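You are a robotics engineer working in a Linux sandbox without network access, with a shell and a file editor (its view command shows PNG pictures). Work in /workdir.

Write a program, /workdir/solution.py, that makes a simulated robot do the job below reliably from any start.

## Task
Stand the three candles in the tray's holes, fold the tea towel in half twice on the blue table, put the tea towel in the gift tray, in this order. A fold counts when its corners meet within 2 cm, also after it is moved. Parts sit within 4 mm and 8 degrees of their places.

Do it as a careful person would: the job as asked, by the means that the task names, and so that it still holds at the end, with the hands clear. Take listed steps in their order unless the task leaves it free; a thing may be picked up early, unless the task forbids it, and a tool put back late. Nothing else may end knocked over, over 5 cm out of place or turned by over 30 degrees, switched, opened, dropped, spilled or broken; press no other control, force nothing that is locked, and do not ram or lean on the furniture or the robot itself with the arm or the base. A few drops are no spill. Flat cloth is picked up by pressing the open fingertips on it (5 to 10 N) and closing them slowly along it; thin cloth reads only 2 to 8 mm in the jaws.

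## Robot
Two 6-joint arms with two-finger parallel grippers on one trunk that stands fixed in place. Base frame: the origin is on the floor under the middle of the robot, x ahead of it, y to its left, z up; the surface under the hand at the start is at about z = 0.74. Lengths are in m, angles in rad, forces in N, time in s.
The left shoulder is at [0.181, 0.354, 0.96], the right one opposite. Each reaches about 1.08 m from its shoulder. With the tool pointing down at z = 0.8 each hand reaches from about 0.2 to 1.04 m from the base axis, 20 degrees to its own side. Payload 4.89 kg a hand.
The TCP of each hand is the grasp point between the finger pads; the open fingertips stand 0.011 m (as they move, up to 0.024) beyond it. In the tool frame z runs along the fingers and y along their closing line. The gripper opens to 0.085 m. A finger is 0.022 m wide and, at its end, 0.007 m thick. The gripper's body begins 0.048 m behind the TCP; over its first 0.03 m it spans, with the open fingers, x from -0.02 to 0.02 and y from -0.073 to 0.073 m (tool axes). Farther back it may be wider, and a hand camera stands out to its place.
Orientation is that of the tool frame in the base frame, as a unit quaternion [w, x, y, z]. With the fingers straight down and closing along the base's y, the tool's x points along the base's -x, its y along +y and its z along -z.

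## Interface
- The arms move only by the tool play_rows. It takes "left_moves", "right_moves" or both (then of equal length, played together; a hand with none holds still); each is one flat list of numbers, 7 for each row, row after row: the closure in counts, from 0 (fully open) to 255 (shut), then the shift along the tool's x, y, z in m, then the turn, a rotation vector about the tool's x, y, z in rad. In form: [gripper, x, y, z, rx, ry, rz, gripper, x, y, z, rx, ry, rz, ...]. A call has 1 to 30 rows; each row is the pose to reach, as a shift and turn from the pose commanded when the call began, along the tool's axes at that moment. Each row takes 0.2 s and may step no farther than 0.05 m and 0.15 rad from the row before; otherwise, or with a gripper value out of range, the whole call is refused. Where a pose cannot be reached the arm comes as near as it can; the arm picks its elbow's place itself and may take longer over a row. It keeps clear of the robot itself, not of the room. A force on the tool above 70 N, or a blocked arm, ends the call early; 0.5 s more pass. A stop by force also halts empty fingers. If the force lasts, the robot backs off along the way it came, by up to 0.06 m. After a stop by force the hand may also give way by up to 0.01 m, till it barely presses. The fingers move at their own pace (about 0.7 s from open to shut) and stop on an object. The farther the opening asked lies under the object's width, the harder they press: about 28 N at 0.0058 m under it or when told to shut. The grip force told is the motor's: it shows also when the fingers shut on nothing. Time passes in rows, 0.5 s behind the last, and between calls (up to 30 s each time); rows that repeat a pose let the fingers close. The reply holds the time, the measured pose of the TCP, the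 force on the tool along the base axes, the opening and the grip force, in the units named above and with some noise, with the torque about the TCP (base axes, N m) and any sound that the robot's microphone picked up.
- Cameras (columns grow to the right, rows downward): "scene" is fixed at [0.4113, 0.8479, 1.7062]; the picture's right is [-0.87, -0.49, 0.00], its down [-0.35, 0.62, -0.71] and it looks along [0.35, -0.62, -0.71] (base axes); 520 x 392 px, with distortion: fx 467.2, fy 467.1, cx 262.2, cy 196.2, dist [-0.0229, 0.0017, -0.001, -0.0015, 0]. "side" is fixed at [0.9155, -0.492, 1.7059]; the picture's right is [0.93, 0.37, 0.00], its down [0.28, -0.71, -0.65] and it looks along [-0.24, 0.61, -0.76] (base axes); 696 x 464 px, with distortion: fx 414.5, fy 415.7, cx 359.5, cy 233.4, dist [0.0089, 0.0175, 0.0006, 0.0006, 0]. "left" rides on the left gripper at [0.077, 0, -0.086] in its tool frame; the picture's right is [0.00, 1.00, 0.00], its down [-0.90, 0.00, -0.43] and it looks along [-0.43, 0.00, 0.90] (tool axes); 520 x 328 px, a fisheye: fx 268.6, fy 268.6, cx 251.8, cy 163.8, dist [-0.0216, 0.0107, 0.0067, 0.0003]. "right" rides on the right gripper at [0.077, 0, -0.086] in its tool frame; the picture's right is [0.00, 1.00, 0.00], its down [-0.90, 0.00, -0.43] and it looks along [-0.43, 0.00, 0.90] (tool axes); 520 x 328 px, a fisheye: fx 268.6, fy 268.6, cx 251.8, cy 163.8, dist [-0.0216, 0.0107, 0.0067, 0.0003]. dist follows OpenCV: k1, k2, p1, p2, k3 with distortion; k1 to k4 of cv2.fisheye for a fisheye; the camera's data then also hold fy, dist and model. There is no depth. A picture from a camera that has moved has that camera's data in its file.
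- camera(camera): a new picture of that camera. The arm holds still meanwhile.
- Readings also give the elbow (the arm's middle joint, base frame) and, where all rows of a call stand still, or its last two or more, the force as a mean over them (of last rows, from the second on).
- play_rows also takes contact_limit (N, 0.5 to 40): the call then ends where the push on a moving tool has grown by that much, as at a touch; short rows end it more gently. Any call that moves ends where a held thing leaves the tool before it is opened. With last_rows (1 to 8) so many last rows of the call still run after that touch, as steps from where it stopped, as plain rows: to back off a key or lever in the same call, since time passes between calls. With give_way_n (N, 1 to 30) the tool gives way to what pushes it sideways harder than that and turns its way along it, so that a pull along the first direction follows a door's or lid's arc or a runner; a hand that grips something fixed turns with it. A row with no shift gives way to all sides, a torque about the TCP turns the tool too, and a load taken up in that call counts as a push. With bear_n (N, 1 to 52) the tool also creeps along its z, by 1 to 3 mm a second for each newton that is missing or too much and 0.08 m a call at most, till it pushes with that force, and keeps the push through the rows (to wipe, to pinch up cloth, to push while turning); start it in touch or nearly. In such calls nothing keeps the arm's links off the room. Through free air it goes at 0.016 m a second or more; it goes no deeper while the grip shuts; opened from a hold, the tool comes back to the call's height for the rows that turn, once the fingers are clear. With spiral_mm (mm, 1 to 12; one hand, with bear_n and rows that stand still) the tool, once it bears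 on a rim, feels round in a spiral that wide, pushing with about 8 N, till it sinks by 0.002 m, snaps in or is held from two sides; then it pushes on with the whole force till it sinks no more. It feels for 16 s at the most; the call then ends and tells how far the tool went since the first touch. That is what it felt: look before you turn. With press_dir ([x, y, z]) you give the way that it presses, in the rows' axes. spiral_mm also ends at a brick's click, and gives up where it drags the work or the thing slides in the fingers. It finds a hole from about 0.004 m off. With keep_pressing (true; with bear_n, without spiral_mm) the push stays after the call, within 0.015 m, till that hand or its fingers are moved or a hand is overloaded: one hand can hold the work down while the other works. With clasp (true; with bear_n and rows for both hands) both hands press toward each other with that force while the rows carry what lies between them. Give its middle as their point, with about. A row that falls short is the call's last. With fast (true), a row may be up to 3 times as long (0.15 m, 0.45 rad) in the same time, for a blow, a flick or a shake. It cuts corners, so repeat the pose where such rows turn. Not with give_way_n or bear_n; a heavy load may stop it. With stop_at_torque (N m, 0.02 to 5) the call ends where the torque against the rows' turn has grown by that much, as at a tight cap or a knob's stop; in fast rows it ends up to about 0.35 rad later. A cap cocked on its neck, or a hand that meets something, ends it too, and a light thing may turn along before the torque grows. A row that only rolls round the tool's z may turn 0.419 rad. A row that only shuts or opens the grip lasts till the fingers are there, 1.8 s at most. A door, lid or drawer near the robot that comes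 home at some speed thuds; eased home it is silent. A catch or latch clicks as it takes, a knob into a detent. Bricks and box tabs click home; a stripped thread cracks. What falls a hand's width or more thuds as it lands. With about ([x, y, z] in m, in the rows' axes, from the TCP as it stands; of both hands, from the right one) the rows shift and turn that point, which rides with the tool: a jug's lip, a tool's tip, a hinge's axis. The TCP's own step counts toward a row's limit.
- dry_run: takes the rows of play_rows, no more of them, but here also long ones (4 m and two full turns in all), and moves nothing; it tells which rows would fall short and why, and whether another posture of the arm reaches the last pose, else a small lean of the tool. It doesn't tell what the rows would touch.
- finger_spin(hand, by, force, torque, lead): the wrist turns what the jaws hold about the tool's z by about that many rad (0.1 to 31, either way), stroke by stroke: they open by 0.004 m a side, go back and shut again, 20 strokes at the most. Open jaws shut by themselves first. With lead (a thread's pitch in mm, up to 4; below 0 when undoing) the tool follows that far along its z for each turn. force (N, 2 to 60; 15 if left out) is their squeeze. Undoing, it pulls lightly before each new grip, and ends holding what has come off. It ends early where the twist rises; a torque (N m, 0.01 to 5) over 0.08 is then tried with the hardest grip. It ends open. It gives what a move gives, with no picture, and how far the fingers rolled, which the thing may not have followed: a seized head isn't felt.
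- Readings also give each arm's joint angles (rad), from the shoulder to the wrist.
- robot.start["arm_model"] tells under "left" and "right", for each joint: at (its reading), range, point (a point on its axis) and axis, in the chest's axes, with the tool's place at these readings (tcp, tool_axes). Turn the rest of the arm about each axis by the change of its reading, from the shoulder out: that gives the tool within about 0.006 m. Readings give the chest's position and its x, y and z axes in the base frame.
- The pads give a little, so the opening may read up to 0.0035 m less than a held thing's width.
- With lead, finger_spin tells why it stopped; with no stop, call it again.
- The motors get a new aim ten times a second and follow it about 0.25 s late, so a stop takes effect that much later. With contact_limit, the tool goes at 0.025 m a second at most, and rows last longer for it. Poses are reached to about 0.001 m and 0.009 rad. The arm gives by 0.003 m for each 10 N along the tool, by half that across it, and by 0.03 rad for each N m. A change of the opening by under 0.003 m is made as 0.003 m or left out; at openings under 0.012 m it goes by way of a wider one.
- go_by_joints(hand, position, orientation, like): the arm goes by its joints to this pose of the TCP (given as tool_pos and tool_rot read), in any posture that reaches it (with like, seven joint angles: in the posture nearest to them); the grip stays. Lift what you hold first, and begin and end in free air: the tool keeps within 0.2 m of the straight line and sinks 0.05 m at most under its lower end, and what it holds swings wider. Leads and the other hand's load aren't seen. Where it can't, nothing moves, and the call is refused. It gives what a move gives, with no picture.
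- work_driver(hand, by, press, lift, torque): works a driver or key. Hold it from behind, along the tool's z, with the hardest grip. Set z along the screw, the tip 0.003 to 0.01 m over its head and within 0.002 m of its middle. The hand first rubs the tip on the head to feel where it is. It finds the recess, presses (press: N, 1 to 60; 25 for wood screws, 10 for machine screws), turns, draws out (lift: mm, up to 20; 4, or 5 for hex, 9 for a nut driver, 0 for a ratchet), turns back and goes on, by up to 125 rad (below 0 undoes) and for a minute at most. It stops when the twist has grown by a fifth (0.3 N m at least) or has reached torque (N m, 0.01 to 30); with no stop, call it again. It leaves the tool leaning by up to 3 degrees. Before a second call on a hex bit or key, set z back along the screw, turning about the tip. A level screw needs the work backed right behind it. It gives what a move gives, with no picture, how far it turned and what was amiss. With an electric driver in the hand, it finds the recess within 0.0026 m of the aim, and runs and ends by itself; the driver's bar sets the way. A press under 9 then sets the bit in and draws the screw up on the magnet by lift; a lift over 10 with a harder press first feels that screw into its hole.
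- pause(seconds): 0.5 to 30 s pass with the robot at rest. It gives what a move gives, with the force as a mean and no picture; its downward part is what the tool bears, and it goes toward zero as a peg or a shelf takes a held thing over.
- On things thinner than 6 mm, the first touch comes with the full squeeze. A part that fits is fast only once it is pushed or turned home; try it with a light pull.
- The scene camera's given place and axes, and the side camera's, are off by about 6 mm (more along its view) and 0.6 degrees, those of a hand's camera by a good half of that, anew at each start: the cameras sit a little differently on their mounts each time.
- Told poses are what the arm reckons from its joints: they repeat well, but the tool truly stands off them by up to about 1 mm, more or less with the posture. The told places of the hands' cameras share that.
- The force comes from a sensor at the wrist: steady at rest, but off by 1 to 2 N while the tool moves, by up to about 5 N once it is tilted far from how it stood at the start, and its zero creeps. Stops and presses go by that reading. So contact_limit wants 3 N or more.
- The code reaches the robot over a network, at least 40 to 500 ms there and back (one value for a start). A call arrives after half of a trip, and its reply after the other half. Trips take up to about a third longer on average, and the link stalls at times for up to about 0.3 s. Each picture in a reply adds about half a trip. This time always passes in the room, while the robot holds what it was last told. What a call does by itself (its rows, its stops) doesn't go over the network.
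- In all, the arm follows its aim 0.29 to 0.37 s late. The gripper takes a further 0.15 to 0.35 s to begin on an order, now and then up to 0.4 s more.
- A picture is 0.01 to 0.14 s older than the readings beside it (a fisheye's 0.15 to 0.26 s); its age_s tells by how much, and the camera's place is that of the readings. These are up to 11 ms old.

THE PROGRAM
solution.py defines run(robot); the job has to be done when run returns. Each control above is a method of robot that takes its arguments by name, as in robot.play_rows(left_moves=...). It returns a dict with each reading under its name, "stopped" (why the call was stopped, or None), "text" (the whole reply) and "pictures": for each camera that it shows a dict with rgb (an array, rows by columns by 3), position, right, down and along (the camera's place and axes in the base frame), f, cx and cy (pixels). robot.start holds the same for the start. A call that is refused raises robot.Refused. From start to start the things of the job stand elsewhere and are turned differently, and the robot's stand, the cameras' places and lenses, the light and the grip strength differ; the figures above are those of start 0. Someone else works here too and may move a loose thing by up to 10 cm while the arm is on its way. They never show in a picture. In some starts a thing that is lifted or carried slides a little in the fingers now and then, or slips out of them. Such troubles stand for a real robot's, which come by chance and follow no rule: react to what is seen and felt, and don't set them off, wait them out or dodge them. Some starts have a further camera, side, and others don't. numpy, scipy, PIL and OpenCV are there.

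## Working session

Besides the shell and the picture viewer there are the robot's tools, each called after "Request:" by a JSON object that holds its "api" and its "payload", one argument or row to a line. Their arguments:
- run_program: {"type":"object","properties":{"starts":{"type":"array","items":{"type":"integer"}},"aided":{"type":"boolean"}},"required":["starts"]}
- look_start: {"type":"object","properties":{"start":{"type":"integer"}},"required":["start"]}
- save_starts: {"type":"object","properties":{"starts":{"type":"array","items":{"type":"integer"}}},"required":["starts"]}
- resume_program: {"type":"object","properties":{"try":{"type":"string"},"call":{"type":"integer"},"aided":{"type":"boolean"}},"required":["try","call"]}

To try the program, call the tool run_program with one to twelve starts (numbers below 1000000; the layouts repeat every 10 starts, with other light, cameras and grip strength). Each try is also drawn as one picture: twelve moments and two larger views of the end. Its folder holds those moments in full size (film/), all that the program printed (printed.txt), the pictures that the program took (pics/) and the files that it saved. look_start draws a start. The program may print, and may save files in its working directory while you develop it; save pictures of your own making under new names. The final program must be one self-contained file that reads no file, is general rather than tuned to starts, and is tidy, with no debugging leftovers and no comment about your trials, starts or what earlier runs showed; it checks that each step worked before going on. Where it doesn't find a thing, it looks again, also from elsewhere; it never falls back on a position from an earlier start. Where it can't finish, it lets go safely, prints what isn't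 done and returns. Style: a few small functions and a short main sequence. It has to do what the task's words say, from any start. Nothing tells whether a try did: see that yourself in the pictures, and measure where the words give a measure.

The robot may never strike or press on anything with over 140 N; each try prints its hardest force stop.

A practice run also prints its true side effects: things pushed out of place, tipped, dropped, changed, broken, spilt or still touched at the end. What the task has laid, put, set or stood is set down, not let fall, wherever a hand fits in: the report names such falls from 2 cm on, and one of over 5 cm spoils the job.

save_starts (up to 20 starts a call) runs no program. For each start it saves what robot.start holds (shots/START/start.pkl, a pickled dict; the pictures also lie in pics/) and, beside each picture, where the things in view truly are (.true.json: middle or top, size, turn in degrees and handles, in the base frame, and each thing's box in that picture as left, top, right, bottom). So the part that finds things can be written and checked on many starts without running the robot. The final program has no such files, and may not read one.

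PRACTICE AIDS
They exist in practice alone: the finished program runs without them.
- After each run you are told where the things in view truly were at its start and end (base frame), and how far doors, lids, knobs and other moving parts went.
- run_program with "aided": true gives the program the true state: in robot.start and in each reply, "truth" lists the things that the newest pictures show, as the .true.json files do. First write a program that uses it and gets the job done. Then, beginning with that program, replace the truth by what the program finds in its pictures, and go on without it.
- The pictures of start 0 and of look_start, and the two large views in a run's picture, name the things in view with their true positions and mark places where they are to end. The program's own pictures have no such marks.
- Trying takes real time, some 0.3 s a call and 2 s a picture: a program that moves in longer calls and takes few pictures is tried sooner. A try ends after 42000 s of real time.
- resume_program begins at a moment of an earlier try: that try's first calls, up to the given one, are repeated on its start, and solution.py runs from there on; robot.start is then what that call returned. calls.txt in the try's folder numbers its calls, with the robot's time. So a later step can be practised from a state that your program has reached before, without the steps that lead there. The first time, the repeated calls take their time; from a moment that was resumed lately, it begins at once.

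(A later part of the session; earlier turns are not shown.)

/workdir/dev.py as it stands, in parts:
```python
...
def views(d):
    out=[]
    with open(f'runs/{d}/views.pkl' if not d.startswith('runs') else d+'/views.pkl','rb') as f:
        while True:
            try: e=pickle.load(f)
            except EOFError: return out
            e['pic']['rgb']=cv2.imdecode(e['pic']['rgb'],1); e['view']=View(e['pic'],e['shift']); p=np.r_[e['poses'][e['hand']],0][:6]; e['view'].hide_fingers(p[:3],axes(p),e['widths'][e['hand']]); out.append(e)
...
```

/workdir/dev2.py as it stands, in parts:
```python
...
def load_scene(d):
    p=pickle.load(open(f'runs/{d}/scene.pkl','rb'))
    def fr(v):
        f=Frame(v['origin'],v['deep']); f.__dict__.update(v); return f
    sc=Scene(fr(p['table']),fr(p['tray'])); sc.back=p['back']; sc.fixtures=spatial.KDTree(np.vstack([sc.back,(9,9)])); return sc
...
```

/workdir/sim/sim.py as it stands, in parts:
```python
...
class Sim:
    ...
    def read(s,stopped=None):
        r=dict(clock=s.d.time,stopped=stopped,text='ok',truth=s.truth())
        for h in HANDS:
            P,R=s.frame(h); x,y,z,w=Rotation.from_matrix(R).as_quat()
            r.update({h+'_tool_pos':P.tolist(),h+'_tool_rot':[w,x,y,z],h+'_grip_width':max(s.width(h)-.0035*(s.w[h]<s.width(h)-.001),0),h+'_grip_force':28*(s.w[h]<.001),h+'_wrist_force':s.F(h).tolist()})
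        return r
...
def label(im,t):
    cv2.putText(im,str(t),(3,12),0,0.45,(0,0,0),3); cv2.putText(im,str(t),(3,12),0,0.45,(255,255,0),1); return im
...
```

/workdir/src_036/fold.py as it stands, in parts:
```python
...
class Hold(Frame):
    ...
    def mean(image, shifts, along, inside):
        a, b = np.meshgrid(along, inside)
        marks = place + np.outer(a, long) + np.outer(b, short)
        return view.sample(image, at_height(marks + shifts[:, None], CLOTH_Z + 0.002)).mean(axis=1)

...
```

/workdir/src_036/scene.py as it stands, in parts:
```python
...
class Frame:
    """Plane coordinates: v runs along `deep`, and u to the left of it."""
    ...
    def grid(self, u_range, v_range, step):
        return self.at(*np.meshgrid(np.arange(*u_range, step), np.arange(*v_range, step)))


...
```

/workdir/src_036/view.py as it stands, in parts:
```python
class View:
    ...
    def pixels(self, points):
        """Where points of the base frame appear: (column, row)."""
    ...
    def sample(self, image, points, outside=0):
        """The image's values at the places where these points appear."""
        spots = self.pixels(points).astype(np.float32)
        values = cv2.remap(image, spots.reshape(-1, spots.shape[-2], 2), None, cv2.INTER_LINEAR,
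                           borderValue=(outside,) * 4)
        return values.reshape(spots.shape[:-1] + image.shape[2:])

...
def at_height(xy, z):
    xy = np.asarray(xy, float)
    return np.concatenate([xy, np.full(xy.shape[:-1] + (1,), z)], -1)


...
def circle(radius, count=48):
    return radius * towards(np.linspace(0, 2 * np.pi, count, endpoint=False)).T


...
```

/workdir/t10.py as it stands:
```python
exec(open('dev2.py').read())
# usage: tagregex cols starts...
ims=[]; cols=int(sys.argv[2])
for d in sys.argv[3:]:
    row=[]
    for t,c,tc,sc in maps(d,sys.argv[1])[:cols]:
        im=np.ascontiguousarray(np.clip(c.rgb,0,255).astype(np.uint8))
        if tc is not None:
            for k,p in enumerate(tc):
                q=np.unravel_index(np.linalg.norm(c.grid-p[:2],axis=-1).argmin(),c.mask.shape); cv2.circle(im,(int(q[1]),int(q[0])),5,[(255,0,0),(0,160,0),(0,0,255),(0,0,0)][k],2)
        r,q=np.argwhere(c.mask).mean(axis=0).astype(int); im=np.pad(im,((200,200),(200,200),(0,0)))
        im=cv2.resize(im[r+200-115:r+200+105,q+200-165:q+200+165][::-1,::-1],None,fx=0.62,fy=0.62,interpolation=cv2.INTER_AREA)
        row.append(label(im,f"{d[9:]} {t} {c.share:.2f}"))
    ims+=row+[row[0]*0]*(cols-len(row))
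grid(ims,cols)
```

View /workdir/pics/m.png

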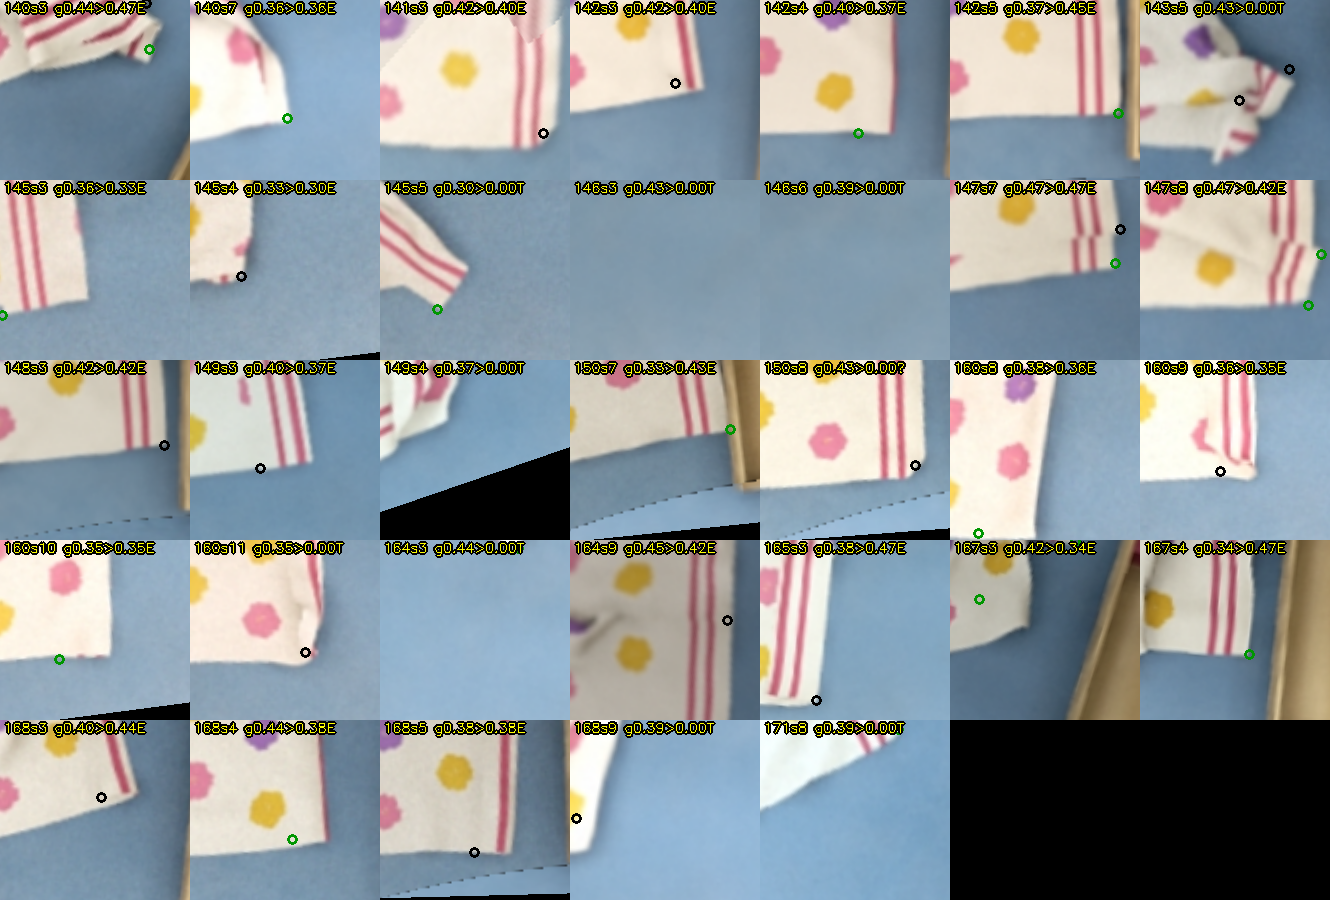

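```bash
cd /workdir; for k in 161 171; do grep -E "trail |spread " runs/036_start$k/log.txt | sed -E 's/^#[0-9]+ \[[0-9]+s clk ([0-9]+)\.[0-9]\] //' | sort | uniq -c | sort -rn | head -6; done; grep -hE "trail |spread " runs/036_start16[0234689]/log.txt | sed -E 's/^#[0-9]+ \[[0-9]+s clk ([0-9]+)\.[0-9]\] //' | sort | uniq -c | sort -rn | head -8; grep -A12 "STRIP" runs/036_start164/log.txt | cut -c1-260 | tail -9; grep -A4 '!FOLD' runs/036_start171/log.txt | cut -c1-260; cat > t55.py <<'EOF'
exec(open('dev2.py').read())
ims=[]
for k in (165,166,167,169):
    d=f'036_start{k}'; sc=load_scene(d)
    for tag in ('packet','tray'):
        e=[e for e in views(d) if e['tag']==tag][0]; v=e['view']; tc=np.array([x for x in e['truth'] if x['name']=='tea towel'][0]['own_corners'])
        m=tc[:,:2].mean(axis=0); F=Frame(m,sc.table.deep); P=F.grid((-0.07,0.07),(-0.07,0.07),0.0005)[::-1,::-1]
        im=np.clip(v.sample(v.rgb,at_height(P,tc[:,2].mean())),0,255).astype(np.uint8).copy()
        for p in tc:
            q=np.unravel_index(np.linalg.norm(v.pixels(at_height(P,tc[:,2].mean()))-v.pixels(p),axis=-1).argmin(),P.shape[:2]); cv2.circle(im,(int(q[1]),int(q[0])),2,(0,0,255) if p[2]==tc[:,2].max() else (0,0,0),-1)
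        ims.append(label(im,f'{k} {tag}'))
grid(ims,4)
EOF
python3 t55.py
```

```text
      8 trail left [0.59 0.12] 90 room 0.028 reach 0.006 apart 1.00 edge False
      2 spread [0.35 0.38] 67 room 0.039 reach -0.013 apart -0.01 edge False
      1 spread [0.41 0.36] 75 room 0.010 reach -0.006 apart -0.01 edge False
      1 spread [0.41 0.36] 75 room 0.010 reach -0.005 apart -0.01 edge False
      1 spread [0.33 0.4 ] 67 room 0.042 reach -0.010 apart -0.00 edge False
      5 trail left [0.59 0.12] 90 room 0.028 reach 0.005 apart 1.00 edge False
      1 spread [0.41 0.36] 75 room 0.015 reach -0.005 apart -0.01 edge False
      1 spread [0.41 0.36] 67 room 0.008 reach 0.003 apart 0.03 edge False
      1 spread [0.39 0.36] 67 room 0.008 reach -0.001 apart 0.00 edge False
      1 spread [0.39 0.36] 67 room 0.004 reach 0.002 apart 0.01 edge False
      1 spread [0.33 0.4 ] 67 room 0.042 reach -0.002 apart 0.01 edge False
      6 trail left [0.49 0.14] 90 room 0.037 reach 0.167 apart 1.00 edge False
      4 trail left [0.49 0.2 ] 83 room 0.033 reach 0.100 apart 1.00 edge False
      4 trail left [0.49 0.14] 90 room 0.032 reach 0.103 apart 1.00 edge False
      3 trail left [0.54 0.28] 75 room 0.044 reach 0.100 apart 1.00 edge False
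      3 trail left [0.49 0.14] 90 room 0.030 reach 0.130 apart 1.00 edge False
      2 trail left [0.49 0.14] 90 room 0.036 reach 0.172 apart 1.00 edge False
      2 spread [0.11 0.34] 0 room 0.028 reach 0.130 apart 0.22 edge True
      2 spread [0.09 0.36] 0 room 0.023 reach 0.029 apart 0.17 edge True
#170 [4677s clk 452.2] SHORT 0.056 the right forearm leant on something, up to 37 N | hardest press of base, trunk or arm so far: 34 N l:[ 0.771  0.024  0.877 -0.221  0.435 -0.145] w=0.0821 F=[-1.7  8.1 -3.3]
#170 [4677s clk 452.2] SHORT 0.292 the right forearm leant on something, up to 37 N | hardest press of base, trunk or arm so far: 34 N r:[ 1.031  0.006  0.869 -0.186  0.865  0.59 ] w=0.0851 F=[ 1.2 -5.7  0. ]
#173 [4697s clk 459.0] == over [([65, -26], 0.24), ([11, 36], 0.37)] span 0.000: [[-36, -1, 0], [-220, 348, 2], [-210, 365, 1], [-41, 10, 3]] open 0.48 top 0.782 pairs [12, 20, 382, 393, 395, 405]
#173 [4697s clk 459.0] AMISS take_edge:1520 < fold_across:1622
#176 [4712s clk 464.2] == s7: [[709, -26, 741], [1058, -210, 743], [1075, -200, 742], [720, -31, 744]] open 0.48 top 0.782 pairs [12, 20, 382, 393, 395, 405]
#176 [4712s clk 464.2] share 0.48 corners [0.96, 0.81] straight []
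#176 [4712s clk 464.2] chosen l0:0.96/174
#180 [4884s clk 482.7] pinched 0.06 l:[ 0.781  0.104  0.766  0.476  0.005 -0.003] w=0.0035 F=[-0.6  0.9 11.9]
#180 [4884s clk 482.7] trail left [0.54 0.28] 75 room 0.044 reach 0.100 apart 1.00 edge False
#194 [5739s clk 560.1] !FOLD anchor right
#198 [5847s clk 577.0] slid l:[ 0.824 -0.112  0.764 -2.359 -0.002  0.1  ] w=0.0000 F=[0.7 1.  2.5] r:[ 0.502 -0.434  0.765  0.778  0.004 -0.002] w=0.0000 F=[ 2.1 -0.6  4.8]
#202 [5864s clk 579.8] == over [([-8, -4], 0.15), ([15, -5], 0.64)] span 0.000: [[234, 186, 1], [-224, 190, 6], [-236, 39, 0], [183, -12, 2]] open 0.69 top 0.771 pairs [152, 205, 422, 454, 458, 493]
#202 [5864s clk 579.8] AMISS take_edge:1520 < fold_lengthwise:1599
#203 [5874s clk 585.3] END the tea towel isn't folded twice and in the tray
```

View /workdir/pics/m.png

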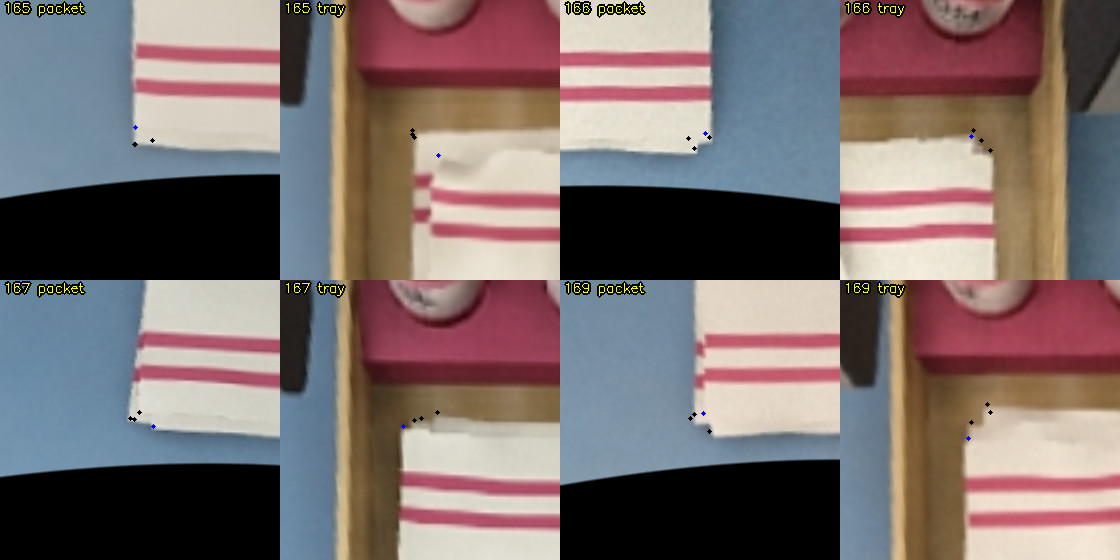

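```bash
cd /workdir; for k in 163 169; do grep -A9 "STRIP" runs/036_start$k/log.txt | head -12 | grep -E "pinched|taut|== s|chosen|share" | sed -E 's/^#[0-9]+ \[[0-9]+s clk ([0-9]+)\.[0-9]\] //; s/[lr]:\[[^]]*\] //g' | cut -c1-200; done; echo; for k in 170 162 164; do awk '/AMISS/{f=1} f' runs/036_start$k/log.txt | grep -E "pinched|chosen" | sed -E 's/^#[0-9]+ \[[0-9]+s clk ([0-9]+)\.[0-9]\] //; s/[lr]:\[[^]]*\] //g; s/F=\[[^]]*\]//g; s/pinched 0.06//' | paste - - | cut -c1-120; done; echo; cat runs/03[56]_start*/log.txt | grep -E "pinched|chosen|taut" | sed -E 's/^#[0-9]+ \[[0-9]+s clk ([0-9]+)\.[0-9]\] //; s/[lr]:\[[^]]*\] //g; s/F=\[[^]]*\]//g; s/pinched 0.06//' | tr '\n' ' ' | sed 's/chosen/\n/g' | grep "^ E" | sed 's/w=0.00//g; s/ True//; s/  */ /g' | paste - - | cut -c1-140; python3 t10.py 's([3-9]|1[0-9])$' 7 036_start162 036_start170 036_start169 036_start164
```

```text
pinched 0.06 w=0.0041 F=[-0.7 -0.  10.2] w=0.0092 F=[ 0.2 -0.4 10.9]
taut 0.452 True w=0.0041 F=[ 0.  -2.  -0.7] w=0.0044 F=[0.1 1.1 0.4]
pinched 0.06 w=0.0041 F=[-1.6 -0.3 11.4] w=0.0107 F=[-0.9  0.5 11.8]
taut 0.453 True w=0.0041 F=[ 0.1 -1.   0.4] w=0.0048 F=[-0.2  1.2  0.2]
== s5: [[911, 413, 748], [930, -78, 748], [907, -75, 748], [900, 408, 745]] open 0.36 top 0.76 pairs [12, 23, 483, 487, 488, 491]
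share 0.36 corners [0.96, 0.88, 0.87, 0.87] straight [1, 1, -179, -179]

chosen l2:1.05/196	 w=0.0049 
chosen l0:1.05/139	 w=0.0065 
chosen l1:1.05/128	 w=0.0081 
chosen l1:1.05/34	 w=0.0065 
chosen l3:1.05/125	 w=0.0041 
chosen l3:1.05/55	 w=0.0049 
chosen l1:1.05/35	 w=0.0124 
chosen l2:0.73/25 r0:0.71/14	 w=0.0027  w=0.0019 
chosen l1:0.99/164 r0:0.86/4	 w=0.0048  w=0.0040 
chosen l3:0.94/118	 w=0.0032 
chosen l3:0.46/119 r1:0.85/73	 w=0.0120  w=0.0072 
chosen l0:0.97/1	 w=0.0027 
chosen l0:0.75/1 r2:0.53/3	 w=0.0032  w=0.0044 
chosen l0:0.96/174	 w=0.0035 
chosen EL0:1.00/6 r2:0.46/142	 w=0.0040  w=0.0029 
chosen El0:0.72/3 R1:0.93/2	 w=0.0079  w=0.0064 

 EL3:0.96/2 r2:0.58/34 29 w=0.0133 taut 0.440 29 w=0.0122 	 EL0:0.97/4 r2:0.54/12 43 50 taut 0.468 29 47 
 EL3:0.50/35 R2:0.98/6 47 w=0.0130 taut 0.365 32 w=0.0130 	 El0:0.30/2 R1:0.75/6 w=0.0108 29 taut 0.365 w=0.0101 29 
 El3:0.52/4 R2:0.95/2 41 28 taut 0.419 28 24 	 EL0:0.98/1 R1:0.42/56 41 32 taut 0.403 28 24 
 EL3:0.94/1 r2:0.24/71 32 32 taut 0.408 28 24 	 EL0:0.90/33 R1:0.47/48 w=0.0127 24 taut 0.418 w=0.0116 24 
 EL3:0.96/3 r2:0.54/19 27 92 taut 0.423 27 36 	 EL0:0.82/3 R1:0.54/28 44 27 taut 0.395 27 20 
 EL3:0.98/1 R2:0.56/17 32 77 taut 0.374 27 27 	 EL0:0.97/1 R1:0.73/19 44 77 taut 0.449 27 27 
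 EL3:0.90/4 R2:0.74/4 w=0.0128 29 taut 0.481 32 29 	 EL3:0.93/4 r2:0.52/3 w=0.0124 36 taut 0.434 49 32 
 EL3:0.76/2 r1:0.47/39 36 75 taut 0.395 36 65 	 El3:0.50/11 R2:0.97/2 68 31 taut 0.356 59 28 
 EL0:0.53/33 R1:0.88/2 53 w=0.0109 taut 0.326 43 31 	 EL3:0.46/52 R2:0.98/2 25 w=0.0105 taut 0.297 25 31 
 EL2:0.98/3 r3:0.49/3 37 37 taut 0.402 28 31 	 El0:0.60/4 R1:0.87/5 40 59 taut 0.426 37 25 
 El2:0.34/58 R3:0.78/4 59 31 taut 0.394 53 28 	 EL3:0.87/3 r2:0.33/5 37 w=0.0127 taut 0.385 37 w=0.0124 
 El0:0.53/9 R1:0.85/2 32 36 taut 0.406 28 28 	 EL3:0.87/168 R2:0.92/164 32 40 taut 0.473 32 40 
 EL0:0.91/5 R1:0.75/6 w=0.0112 68 taut 0.474 w=0.0108 36 	 EL0:0.97/3 r1:0.36/4 28 64 taut 0.421 28 40 
 EL3:0.89/2 r2:0.56/6 36 48 taut 0.417 29 29 	 EL0:0.96/1 r1:0.53/11 43 29 taut 0.420 41 24 
 EL3:0.80/163 R2:0.96/176 w=0.0125 w=0.0125 taut 0.476 w=0.0115 w=0.0115 	 El3:0.52/38 R2:0.96/1 81 43 taut 0.403 41 24 
 EL0:0.55/1 R1:0.88/2 27 w=0.0132 taut 0.367 27 w=0.0127 	 EL1:0.74/3 R0:0.89/2 35 27 taut 0.466 35 27 
 EL2:0.74/4 R3:0.45/61 71 27 taut 0.329 57 21 	 EL1:1.00/4 R0:0.72/24 76 40 taut 0.434 36 27 
 El3:0.53/25 R2:0.92/6 42 49 taut 0.418 42 27 	 EL0:1.00/4 r1:0.48/58 w=0.0112 32 taut 0.362 w=0.0112 32 
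 El3:0.56/37 R2:0.72/3 48 29 taut 0.378 45 29 	 El0:0.30/56 R1:0.80/2 61 32 taut 0.362 19 29 
 EL3:0.57/21 R2:0.98/3 40 80 taut 0.355 19 32 	 EL0:0.28/4 R1:0.98/3 40 w=0.0115 taut 0.350 24 w=0.0115 
 EL0:1.00/2 r1:0.42/66 27 52 taut 0.444 27 40 	 EL1:0.75/2 r0:0.56/5 88 36 taut 0.417 27 32 41 92 taut 0.452 True 41 44 
 El0:0.43/49 R1:0.81/5 44 29 taut 0.442 48 24 	 El0:0.56/8 R1:0.97/4 29 w=0.0121 taut 0.408 24 w=0.0117 
 EL0:1.00/6 r2:0.46/142 40 29 taut 0.453 40 29 	 El0:0.72/3 R1:0.93/2 79 64 taut 0.422 77 29 
 El3:0.52/32 R2:0.98/3 w=0.0120 88 taut 0.375 40 23 	 EL0:0.75/3 R1:0.78/2 w=0.0137 48 taut 0.472 w=0.0123 23 
 EL3:0.87/3 r2:0.50/7 30 56 taut 0.418 30 52 	 EL0:0.92/2 r1:0.23/56 w=0.0111 41 taut 0.343 30 41 
 EL3:0.97/3 R2:0.96/3 30 30 taut 0.466 30 30 	 EL3:0.80/4 r2:0.56/38 28 60 taut 0.402 24 40 
 EL0:0.98/1 r1:0.52/35 32 36 taut 0.438 28 32 	 EL3:0.93/1 R2:0.55/17 28 24 taut 0.381 28 24 
 EL0:0.98/3 R1:0.54/15 32 28 taut 0.380 28 24 	 El3:0.38/23 R2:0.98/5 44 32 taut 0.385 44 28 
 EL2:0.98/3 r3:0.47/5 28 36 taut 0.401 28 32 	 EL1:0.73/16 r0:0.48/22 36 28 taut 0.421 32 24 
 El3:0.37/8 R2:0.98/2 70 w=0.0100 taut 0.407 59 33 41 w=0.0107 taut 0.453 True 41 48 	 El3:0.39/37 R2:0.91/3 44 48 taut 0.386 41 37 
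 El0:0.29/52 R1:0.79/3 31 w=0.0116 taut 0.377 31 w=0.0116 	
```

View /workdir/pics/m.png

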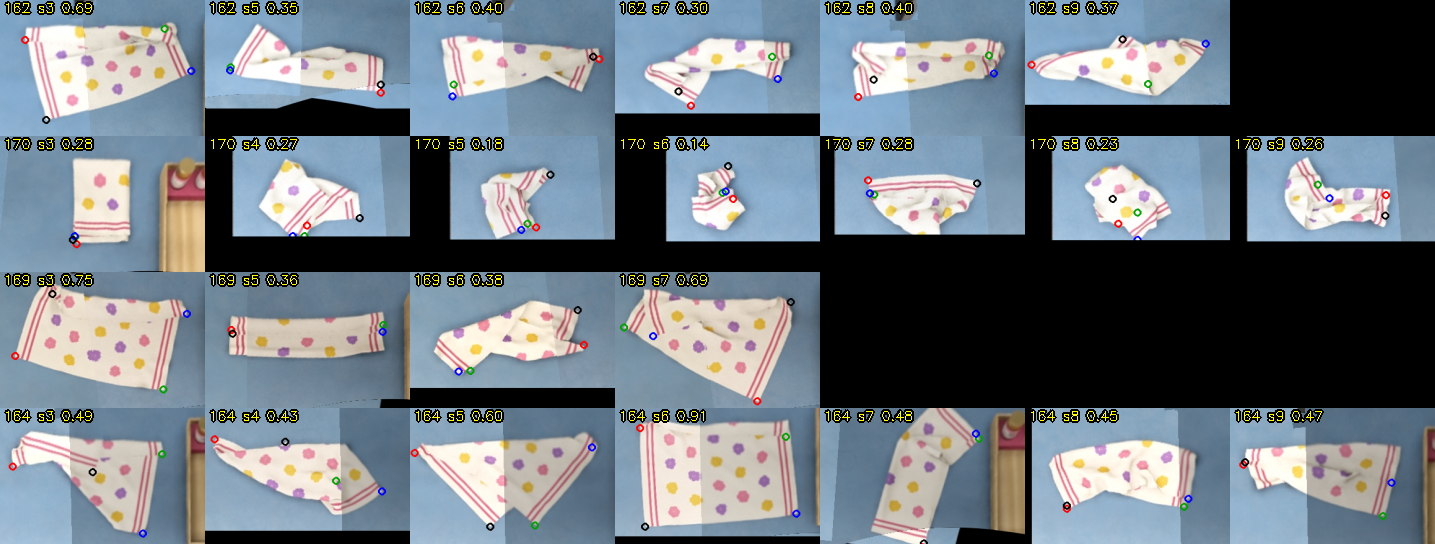

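```bash
cd /workdir && ls && wc -l src/*.py && cat build.sh && cat src/core.py src/main.py
```

```text
brief.py
build.sh
dev.py
dev2.py
devhead.py
exp.py
exp_013.py
exp_017.py
exp_030.py
exp_m.py
exp_probe.py
exp_r1.py
exp_r10.py
exp_r11.py
exp_r12.py
exp_r2.py
exp_r3.py
exp_r4.py
exp_r5.py
exp_r6.py
exp_r7.py
exp_r8.py
exp_r9.py
fold2.py
kin_check.py
lg.sh
mkscenes.py
mock.py
mock2.py
mock3.py
mock4.py
mock5.py
mock6.py
mont.py
old
pics
rig.py
runs
scenes.py
shots
sim
solution.py
src
src_011
src_013
src_017
src_024
src_029
src_030
src_034
src_035
src_036
st.py
stages.py
start0
t1.py
t10.py
t11.py
t12.py
t13.py
t14.py
t15.py
t16.py
t17.py
t18.py
t19.py
t2.py
t20.py
t21.py
t22.py
t23.py
t24.py
t25.py
t26.py
t27.py
t28.py
t29.py
t3.py
t30.py
t31.py
t32.py
t33.py
t34.py
t35.py
t36.py
t37.py
t38.py
t39.py
t4.py
t40.py
t41.py
t42.py
t43.py
t44.py
t45.py
t46.py
t47.py
t48.py
t5.py
t50.py
t51.py
t52.py
t53.py
t54.py
t55.py
t6.py
t7.py
t8.py
t9.py
  334 src/candles.py
  244 src/core.py
  336 src/fold.py
   66 src/main.py
  180 src/scene.py
  292 src/towel.py
  152 src/towelsee.py
  112 src/view.py
 1716 total
#!/bin/bash
cd /workdir; cat src/core.py src/view.py src/scene.py src/candles.py src/towelsee.py src/towel.py src/fold.py "$@" > solution.py; python3 -c "import runpy; runpy.run_path('solution.py')"
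import time, pickle, sys, traceback
import contextlib
import itertools
import re

import cv2
import numpy as np
from scipy import ndimage, optimize, spatial
from scipy.spatial.transform import Rotation
np.set_printoptions(precision=4, suppress=True)

HANDS = ("left", "right")
OTHER = {"left": "right", "right": "left"}
SIDE = {"left": 1, "right": -1}
TABLE_Z = 0.74
JAW_SPAN = 0.085
CAMERA_MOUNT = np.array([0.077, 0.0, -0.086])
WRIST_OFFSET = 0.134  # from the plane in which the arm bends, towards the other arm


def unit(v):
    return np.asarray(v, float) / np.linalg.norm(v)


def wrap(angle, period=2 * np.pi):
    return (angle + period / 2) % period - period / 2


def heading(v):
    return np.arctan2(v[1], v[0])


def towards(angle):
    return np.array([np.cos(angle), np.sin(angle)])


def across(v):
    return np.array([-v[1], v[0]])


def pose_at(place, yaw, tilt=0.0, roll=0.0):
    """The fingers close at right angles to the direction yaw; they lean towards it by tilt and to its left by roll."""
    return np.array([*place, yaw, tilt, roll])


def axes(pose):
    return Rotation.from_euler("ZXY", [pose[3], pose[5], np.pi - pose[4]]).as_matrix()


def arm_base(hand):
    return np.array([0.06, 0.42 * SIDE[hand], 0.96])


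def bearing(hand, xy):
    return heading(np.asarray(xy)[:2] - arm_base(hand)[:2])


def distance_to(hand, xy):
    return np.linalg.norm(np.asarray(xy)[..., :2] - arm_base(hand)[:2], axis=-1)


def near_bearing(hand, xy, yaw, period=2 * np.pi):
    """The same direction (or line, with a period of pi) as yaw, with the wrist turned least."""
    return bearing(hand, xy) + wrap(yaw - bearing(hand, xy), period)


def swing(hand, xy):
    """The direction in which the arm stretches when its wrist is above xy."""
    x, y = np.moveaxis(xy[..., :2] - arm_base(hand)[:2], -1, 0)
    return np.arctan2(y, x) + SIDE[hand] * np.arcsin(np.minimum(WRIST_OFFSET / np.hypot(x, y), 1))


def spare_reach(hand, pose):
    """How far the arm is from being stretched out or doubled up; negative where it can't take the pose."""
    tool = axes(pose)
    wrist = pose[:3] - 0.242 * tool[:, 2]
    normal = np.append(across(towards(swing(hand, wrist))), 0)
    link = np.cross(tool[:, 2], normal)
    roll = np.arctan2(normal @ tool[:, 0], normal @ tool[:, 1])
    if abs(roll) > 2.95 or np.linalg.norm(link) < 0.3:
        return -1.0
    forearm_end = wrist - 0.1 * unit(link) - arm_base(hand)
    stretch = np.sqrt(max(forearm_end @ forearm_end - WRIST_OFFSET ** 2, 0))
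    return min(0.817 - stretch, stretch - 0.19, distance_to(hand, wrist) - 0.25)


def arm_gap(places):
    """How far the arms keep apart, seen from above, with the hands at these places; negative where they cross."""
    gaps = []
    for hand in HANDS:
        x, y = np.moveaxis(places[OTHER[hand]][..., :2] - places[hand][..., :2], -1, 0)
        cos, sin = towards(swing(hand, places[hand]))
        gaps.append(np.where(x * cos + y * sin > 0, np.hypot(x, y), SIDE[hand] * (x * sin - y * cos)))
    return np.minimum(*gaps)


def within_reach(hand, pose, spare=0.008):
    """This pose, drawn in towards the shoulder as far as the arm's reach needs."""
    inwards = np.r_[-towards(bearing(hand, pose)), 0, 0, 0, 0]
    nearer = (pose + shift * inwards for shift in np.arange(0, 0.3, 0.004))
    return next((near for near in nearer if spare_reach(hand, near) > spare), pose)


def rest_pose(hand, direction=0.0):
    """Out of the other arm's way: in this direction from the hand's own shoulder, or straight ahead of it."""
    direction = SIDE[hand] * max(SIDE[hand] * direction, 0.1)
    return pose_at((*(arm_base(hand)[:2] + 0.5 * towards(direction)), TABLE_Z + 0.3), direction)


class Amiss(Exception):
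    """A step didn't work out; what is to be done next has to be seen anew."""


def in_rows(paths, speed):
    """Cuts the hands' paths, which have equally many poses, into steps that a row can take."""
    steps = np.abs(np.diff(list(paths.values()), axis=1))
    turns = np.hypot(steps[..., 3] + steps[..., 4], steps[..., 5])
    cost = np.maximum(np.linalg.norm(steps[..., :3], axis=2) / (0.2 * speed), turns / 0.147)
    counts = np.maximum(np.ceil(cost.max(axis=0) - 1e-6), 1).astype(int)
    return {hand: np.vstack([path[0], *(np.linspace(a, b, n + 1)[1:] for a, b, n in zip(path, path[1:], counts))])
            for hand, path in paths.items()}


class Arms:
    """Moves the hands along straight lines and keeps the newest readings."""

    def __init__(self, robot):
        self.robot, self.readings = robot, robot.start
        self.aim = {hand: self.pose(hand) for hand in HANDS}
        self.jaws = {hand: (0.0 if self.readings[hand + "_grip_force"] > 8 else min(self.width(hand), JAW_SPAN)) for hand in HANDS}
        self.commanded = {hand: self.frame(hand) for hand in HANDS}
        self.t0 = time.time()
        self.truth = robot.start.get("truth")
        self.calls = 0
        self.tag, self.true = "", np.zeros((4, 3))
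        self.rest = {hand: rest_pose(hand) for hand in HANDS}
        self.mount = {}

    def frame(self, hand):
        w, x, y, z = self.readings[hand + "_tool_rot"]
        return np.array(self.readings[hand + "_tool_pos"]), Rotation.from_quat([x, y, z, w]).as_matrix()

    def pose(self, hand):
        place, tool = self.frame(hand)
        yaw, roll, pitch = Rotation.from_matrix(tool).as_euler("ZXY")
        return pose_at(place, near_bearing(hand, place, yaw), wrap(np.pi - pitch), roll)

    def width(self, hand):
        return self.readings[hand + "_grip_width"]

    def force(self, hand):
        return np.array(self.readings.get(hand + "_mean force", self.readings[hand + "_wrist_force"]))

    def play(self, rows, **options):
        """rows: for each hand a list of (pose, opening). Returns why the call stopped, if it did."""
        moves = {}
        for hand, steps in rows.items():
            place, tool = self.commanded[hand]
            moves[hand + "_moves"] = [
                float(number) for pose, opening in steps
                for number in (round(255 * (1 - opening / JAW_SPAN)), *(tool.T @ (pose[:3] - place)),
                               *Rotation.from_matrix(tool.T @ axes(pose)).as_rotvec())]
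        try:
            self.readings = self.robot.play_rows(**moves, **options)
        except self.robot.Refused as refusal:
            self.log(f"REFUSED {refusal}")  # dev
            raise Amiss from refusal
        self.calls += 1
        for hand, steps in rows.items():
            self.aim[hand], self.jaws[hand] = steps[-1]
            self.commanded[hand] = self.aim[hand][:3], axes(self.aim[hand])
            place, tool = self.frame(hand)
            off = np.linalg.norm(place - self.aim[hand][:3])
            if off > 0.0012 or np.abs(tool - self.commanded[hand][1]).max() > 0.008:
                self.aim[hand], self.commanded[hand] = self.pose(hand), (place, tool)
            if not options and (off > 0.012 or self.readings["stopped"]):  # dev
                self.log(f"SHORT {off:.3f} " + self.text()[:400], hand)  # dev
        return self.readings["stopped"]

    def move(self, paths, speed=0.24, jaws=None, cloth=False, **options):
        """Takes each hand through its poses, all in step; jaws: openings to take on the way.
        With cloth, it goes on where the robot stops for a lost load: one layer reads like none."""
        legs = max(map(len, paths.values()))
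        paths = in_rows({hand: [self.aim[hand], *path] + [path[-1]] * (legs - len(path)) for hand, path in paths.items()}, speed)
        paths = in_rows({hand: [path[0], *(within_reach(hand, pose, 0) for pose in path[1:])] for hand, path in paths.items()}, speed)
        opening = {**self.jaws, **(jaws or {})}
        rows = {hand: [(pose, opening[hand]) for pose in path[1:]] for hand, path in paths.items()}
        for first in range(0, max(map(len, rows.values())), 30):
            stopped = self.play({hand: steps[first:first + 30] for hand, steps in rows.items()}, **options)
            if stopped and cloth and "left the tool" in stopped:
                done = first + int(re.search(r"row (\d+)", self.readings["text"])[1])
                rest = {hand: [pose for pose, _ in steps[min(done, len(steps) - 1):]] for hand, steps in rows.items()}
                return self.move(rest, speed, jaws, cloth, **options)
            if stopped:
                return stopped
        return None

    def are_at(self, poses, tolerance):
        return all(np.linalg.norm(self.pose(hand)[:3] - pose[:3]) < tolerance for hand, pose in poses.items())

    def grip(self, openings, rows=1, **options):
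        """Brings the jaws to these openings in so many rows."""
        return self.play({hand: [(self.aim[hand], w) for w in np.linspace(self.jaws[hand], opening, rows + 1)[1:]]
                          for hand, opening in openings.items()}, **options)

    def look(self, hand):
        """A new view from this hand's camera; the first one also finds how the camera sits on its mount."""
        reply = self.robot.camera(camera=hand)
        picture, (place, tool) = reply["pictures"][hand], self.frame(hand)
        if hand not in self.mount and self.width(hand) > 0.08:
            error, clarity = mount_error(View(picture), place, tool, self.width(hand))
            if clarity > 0.5:
                self.mount[hand] = error
        view = View(picture, tool @ self.mount.get(hand, np.zeros(3)))
        view.hide_fingers(place, tool, self.width(hand))
        self.calls += 1  # dev
        self.truth = reply.get("truth") or self.truth  # dev
        ok, png = cv2.imencode(".png", picture["rgb"])  # dev
        with open("views.pkl", "ab") as f:  # dev
            pickle.dump(dict(call=self.calls, hand=hand, pic={**picture, "rgb": png}, shift=view.position - picture["position"], truth=reply.get("truth"), poses={h: self.pose(h) for h in HANDS}, widths={h: self.width(h) for h in HANDS}, tag=self.tag), f)  # dev
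        return view

    def text(self):
        return " | ".join(l for l in self.readings["text"].split("\n") if not l.startswith(("left", "right", "chest", "clock")))

    def thing(self, name):
        return [x for x in self.truth if x["name"] == name]

    def log(self, msg="", *hands):
        l = self.readings
        with open("log.txt", "a") as f:
            print(f"#{self.calls} [{time.time()-self.t0:.0f}s clk {l['clock']:.1f}] {msg}", *(f"{h[0]}:{np.round(self.pose(h),3)} w={l[h+'_grip_width']:.4f} F={np.round(self.force(h),1)}" for h in hands), file=f)


def view_pose(hand, target, distance, yaw=None, slant=0.2, offset=0.2):
    """The steepest reachable pose whose camera has the target in the clear part of its picture."""
    yaw = bearing(hand, target) if yaw is None else yaw
    for slant in np.arange(slant, 1.2, 0.05):
        pose = pose_at(target, yaw, slant - offset)
        sight = np.array([*(np.sin(slant) * towards(yaw)), -np.cos(slant)])
        pose[:3] = target - distance * sight - axes(pose) @ CAMERA_MOUNT
        if spare_reach(hand, pose) > 0.02:
            return pose
    return None


PATIENCE = 560  # s: no new step is begun after this


def lay_out(arms, scene, anchor):
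    """Lays out what the hands still hold after a step that went amiss. Returns where its held ends are."""
    holding = [hand for hand in (anchor, OTHER[anchor]) if arms.jaws[hand] == 0]
    arms.log(f"LAY OUT {holding}")  # dev
    if len(holding) == 2 and np.linalg.norm(hand_gap(arms)) > 0.3:
        return spread(arms, scene, 0.325, HANDS)
    hand = holding[0]
    arms.grip({OTHER[hand]: 0.04})
    go(arms, {hand: within_reach(hand, raised(arms.aim[hand], max(arms.aim[hand][2], CLEAR_Z)))}, 0)
    return trail(arms, scene, hand)


def pack_towel(arms, scene):
    """Spreads the towel, folds it twice and puts it in the tray; begins again where a check fails. Returns whether it is done."""
    first, (second, anchor), history, misses = long_brink(scene), short_brink(scene), [[]], 0
    while misses < 8 and (arms.readings["clock"] < PATIENCE or 0 in arms.jaws.values()):
        try:
            if 0 in arms.jaws.values():
                history.append(lay_out(arms, scene, anchor))
                continue
            arms.tag = f"s{len(history) - 1}"  # dev
            cloth = see_towel(arms, scene, misses)
            report(arms, arms.tag)  # dev
            arms.log(f"share {cloth.share:.2f} corners {[round(float(k.likeness), 2) for k in cloth.corners]} straight {[round(np.degrees(wrap(e.yaw - first.yaw))) for e in cloth.straight_edges()]}")  # dev
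            if history[-1] and (edge := handy_edge(scene, cloth, first)):
                arms.log(f"!FOLD anchor {anchor}")  # dev
                strip = fold_lengthwise(arms, scene, edge, first, OTHER[anchor])
                packet = fold_across(arms, scene, strip, second, anchor)
                put_in_tray(arms, scene, packet, second, anchor)
                return True
            history.append(open_out(arms, scene, cloth, history))
            misses = 0
        except Amiss:
            arms.log("AMISS " + " < ".join(f"{f.name}:{f.lineno}" for f in traceback.extract_tb(sys.exc_info()[2])[:0:-1]))  # dev
            history.append([])
            misses += 1
    return False


def do_job(arms):
    """Returns what is left undone, if anything."""
    scene = find_scene(arms)
    if scene is None:
        return "everything: the table and the tray weren't found"
    if not place_candles(arms, scene):
        return "the candles aren't all in their holes, so the tea towel wasn't begun"
    arms.log("CANDLES True")  # dev
    if not pack_towel(arms, scene):
        return "the tea towel isn't folded twice and in the tray"
    return None


def run(robot):
    arms = Arms(robot)
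    try:
        undone = do_job(arms)
        go(arms, {})
    except Amiss:
        undone = "an arm couldn't move as it had to"
    arms.log(f"END {undone}")  # dev
    print(f"Not done: {undone}." if undone else "Done.")
```

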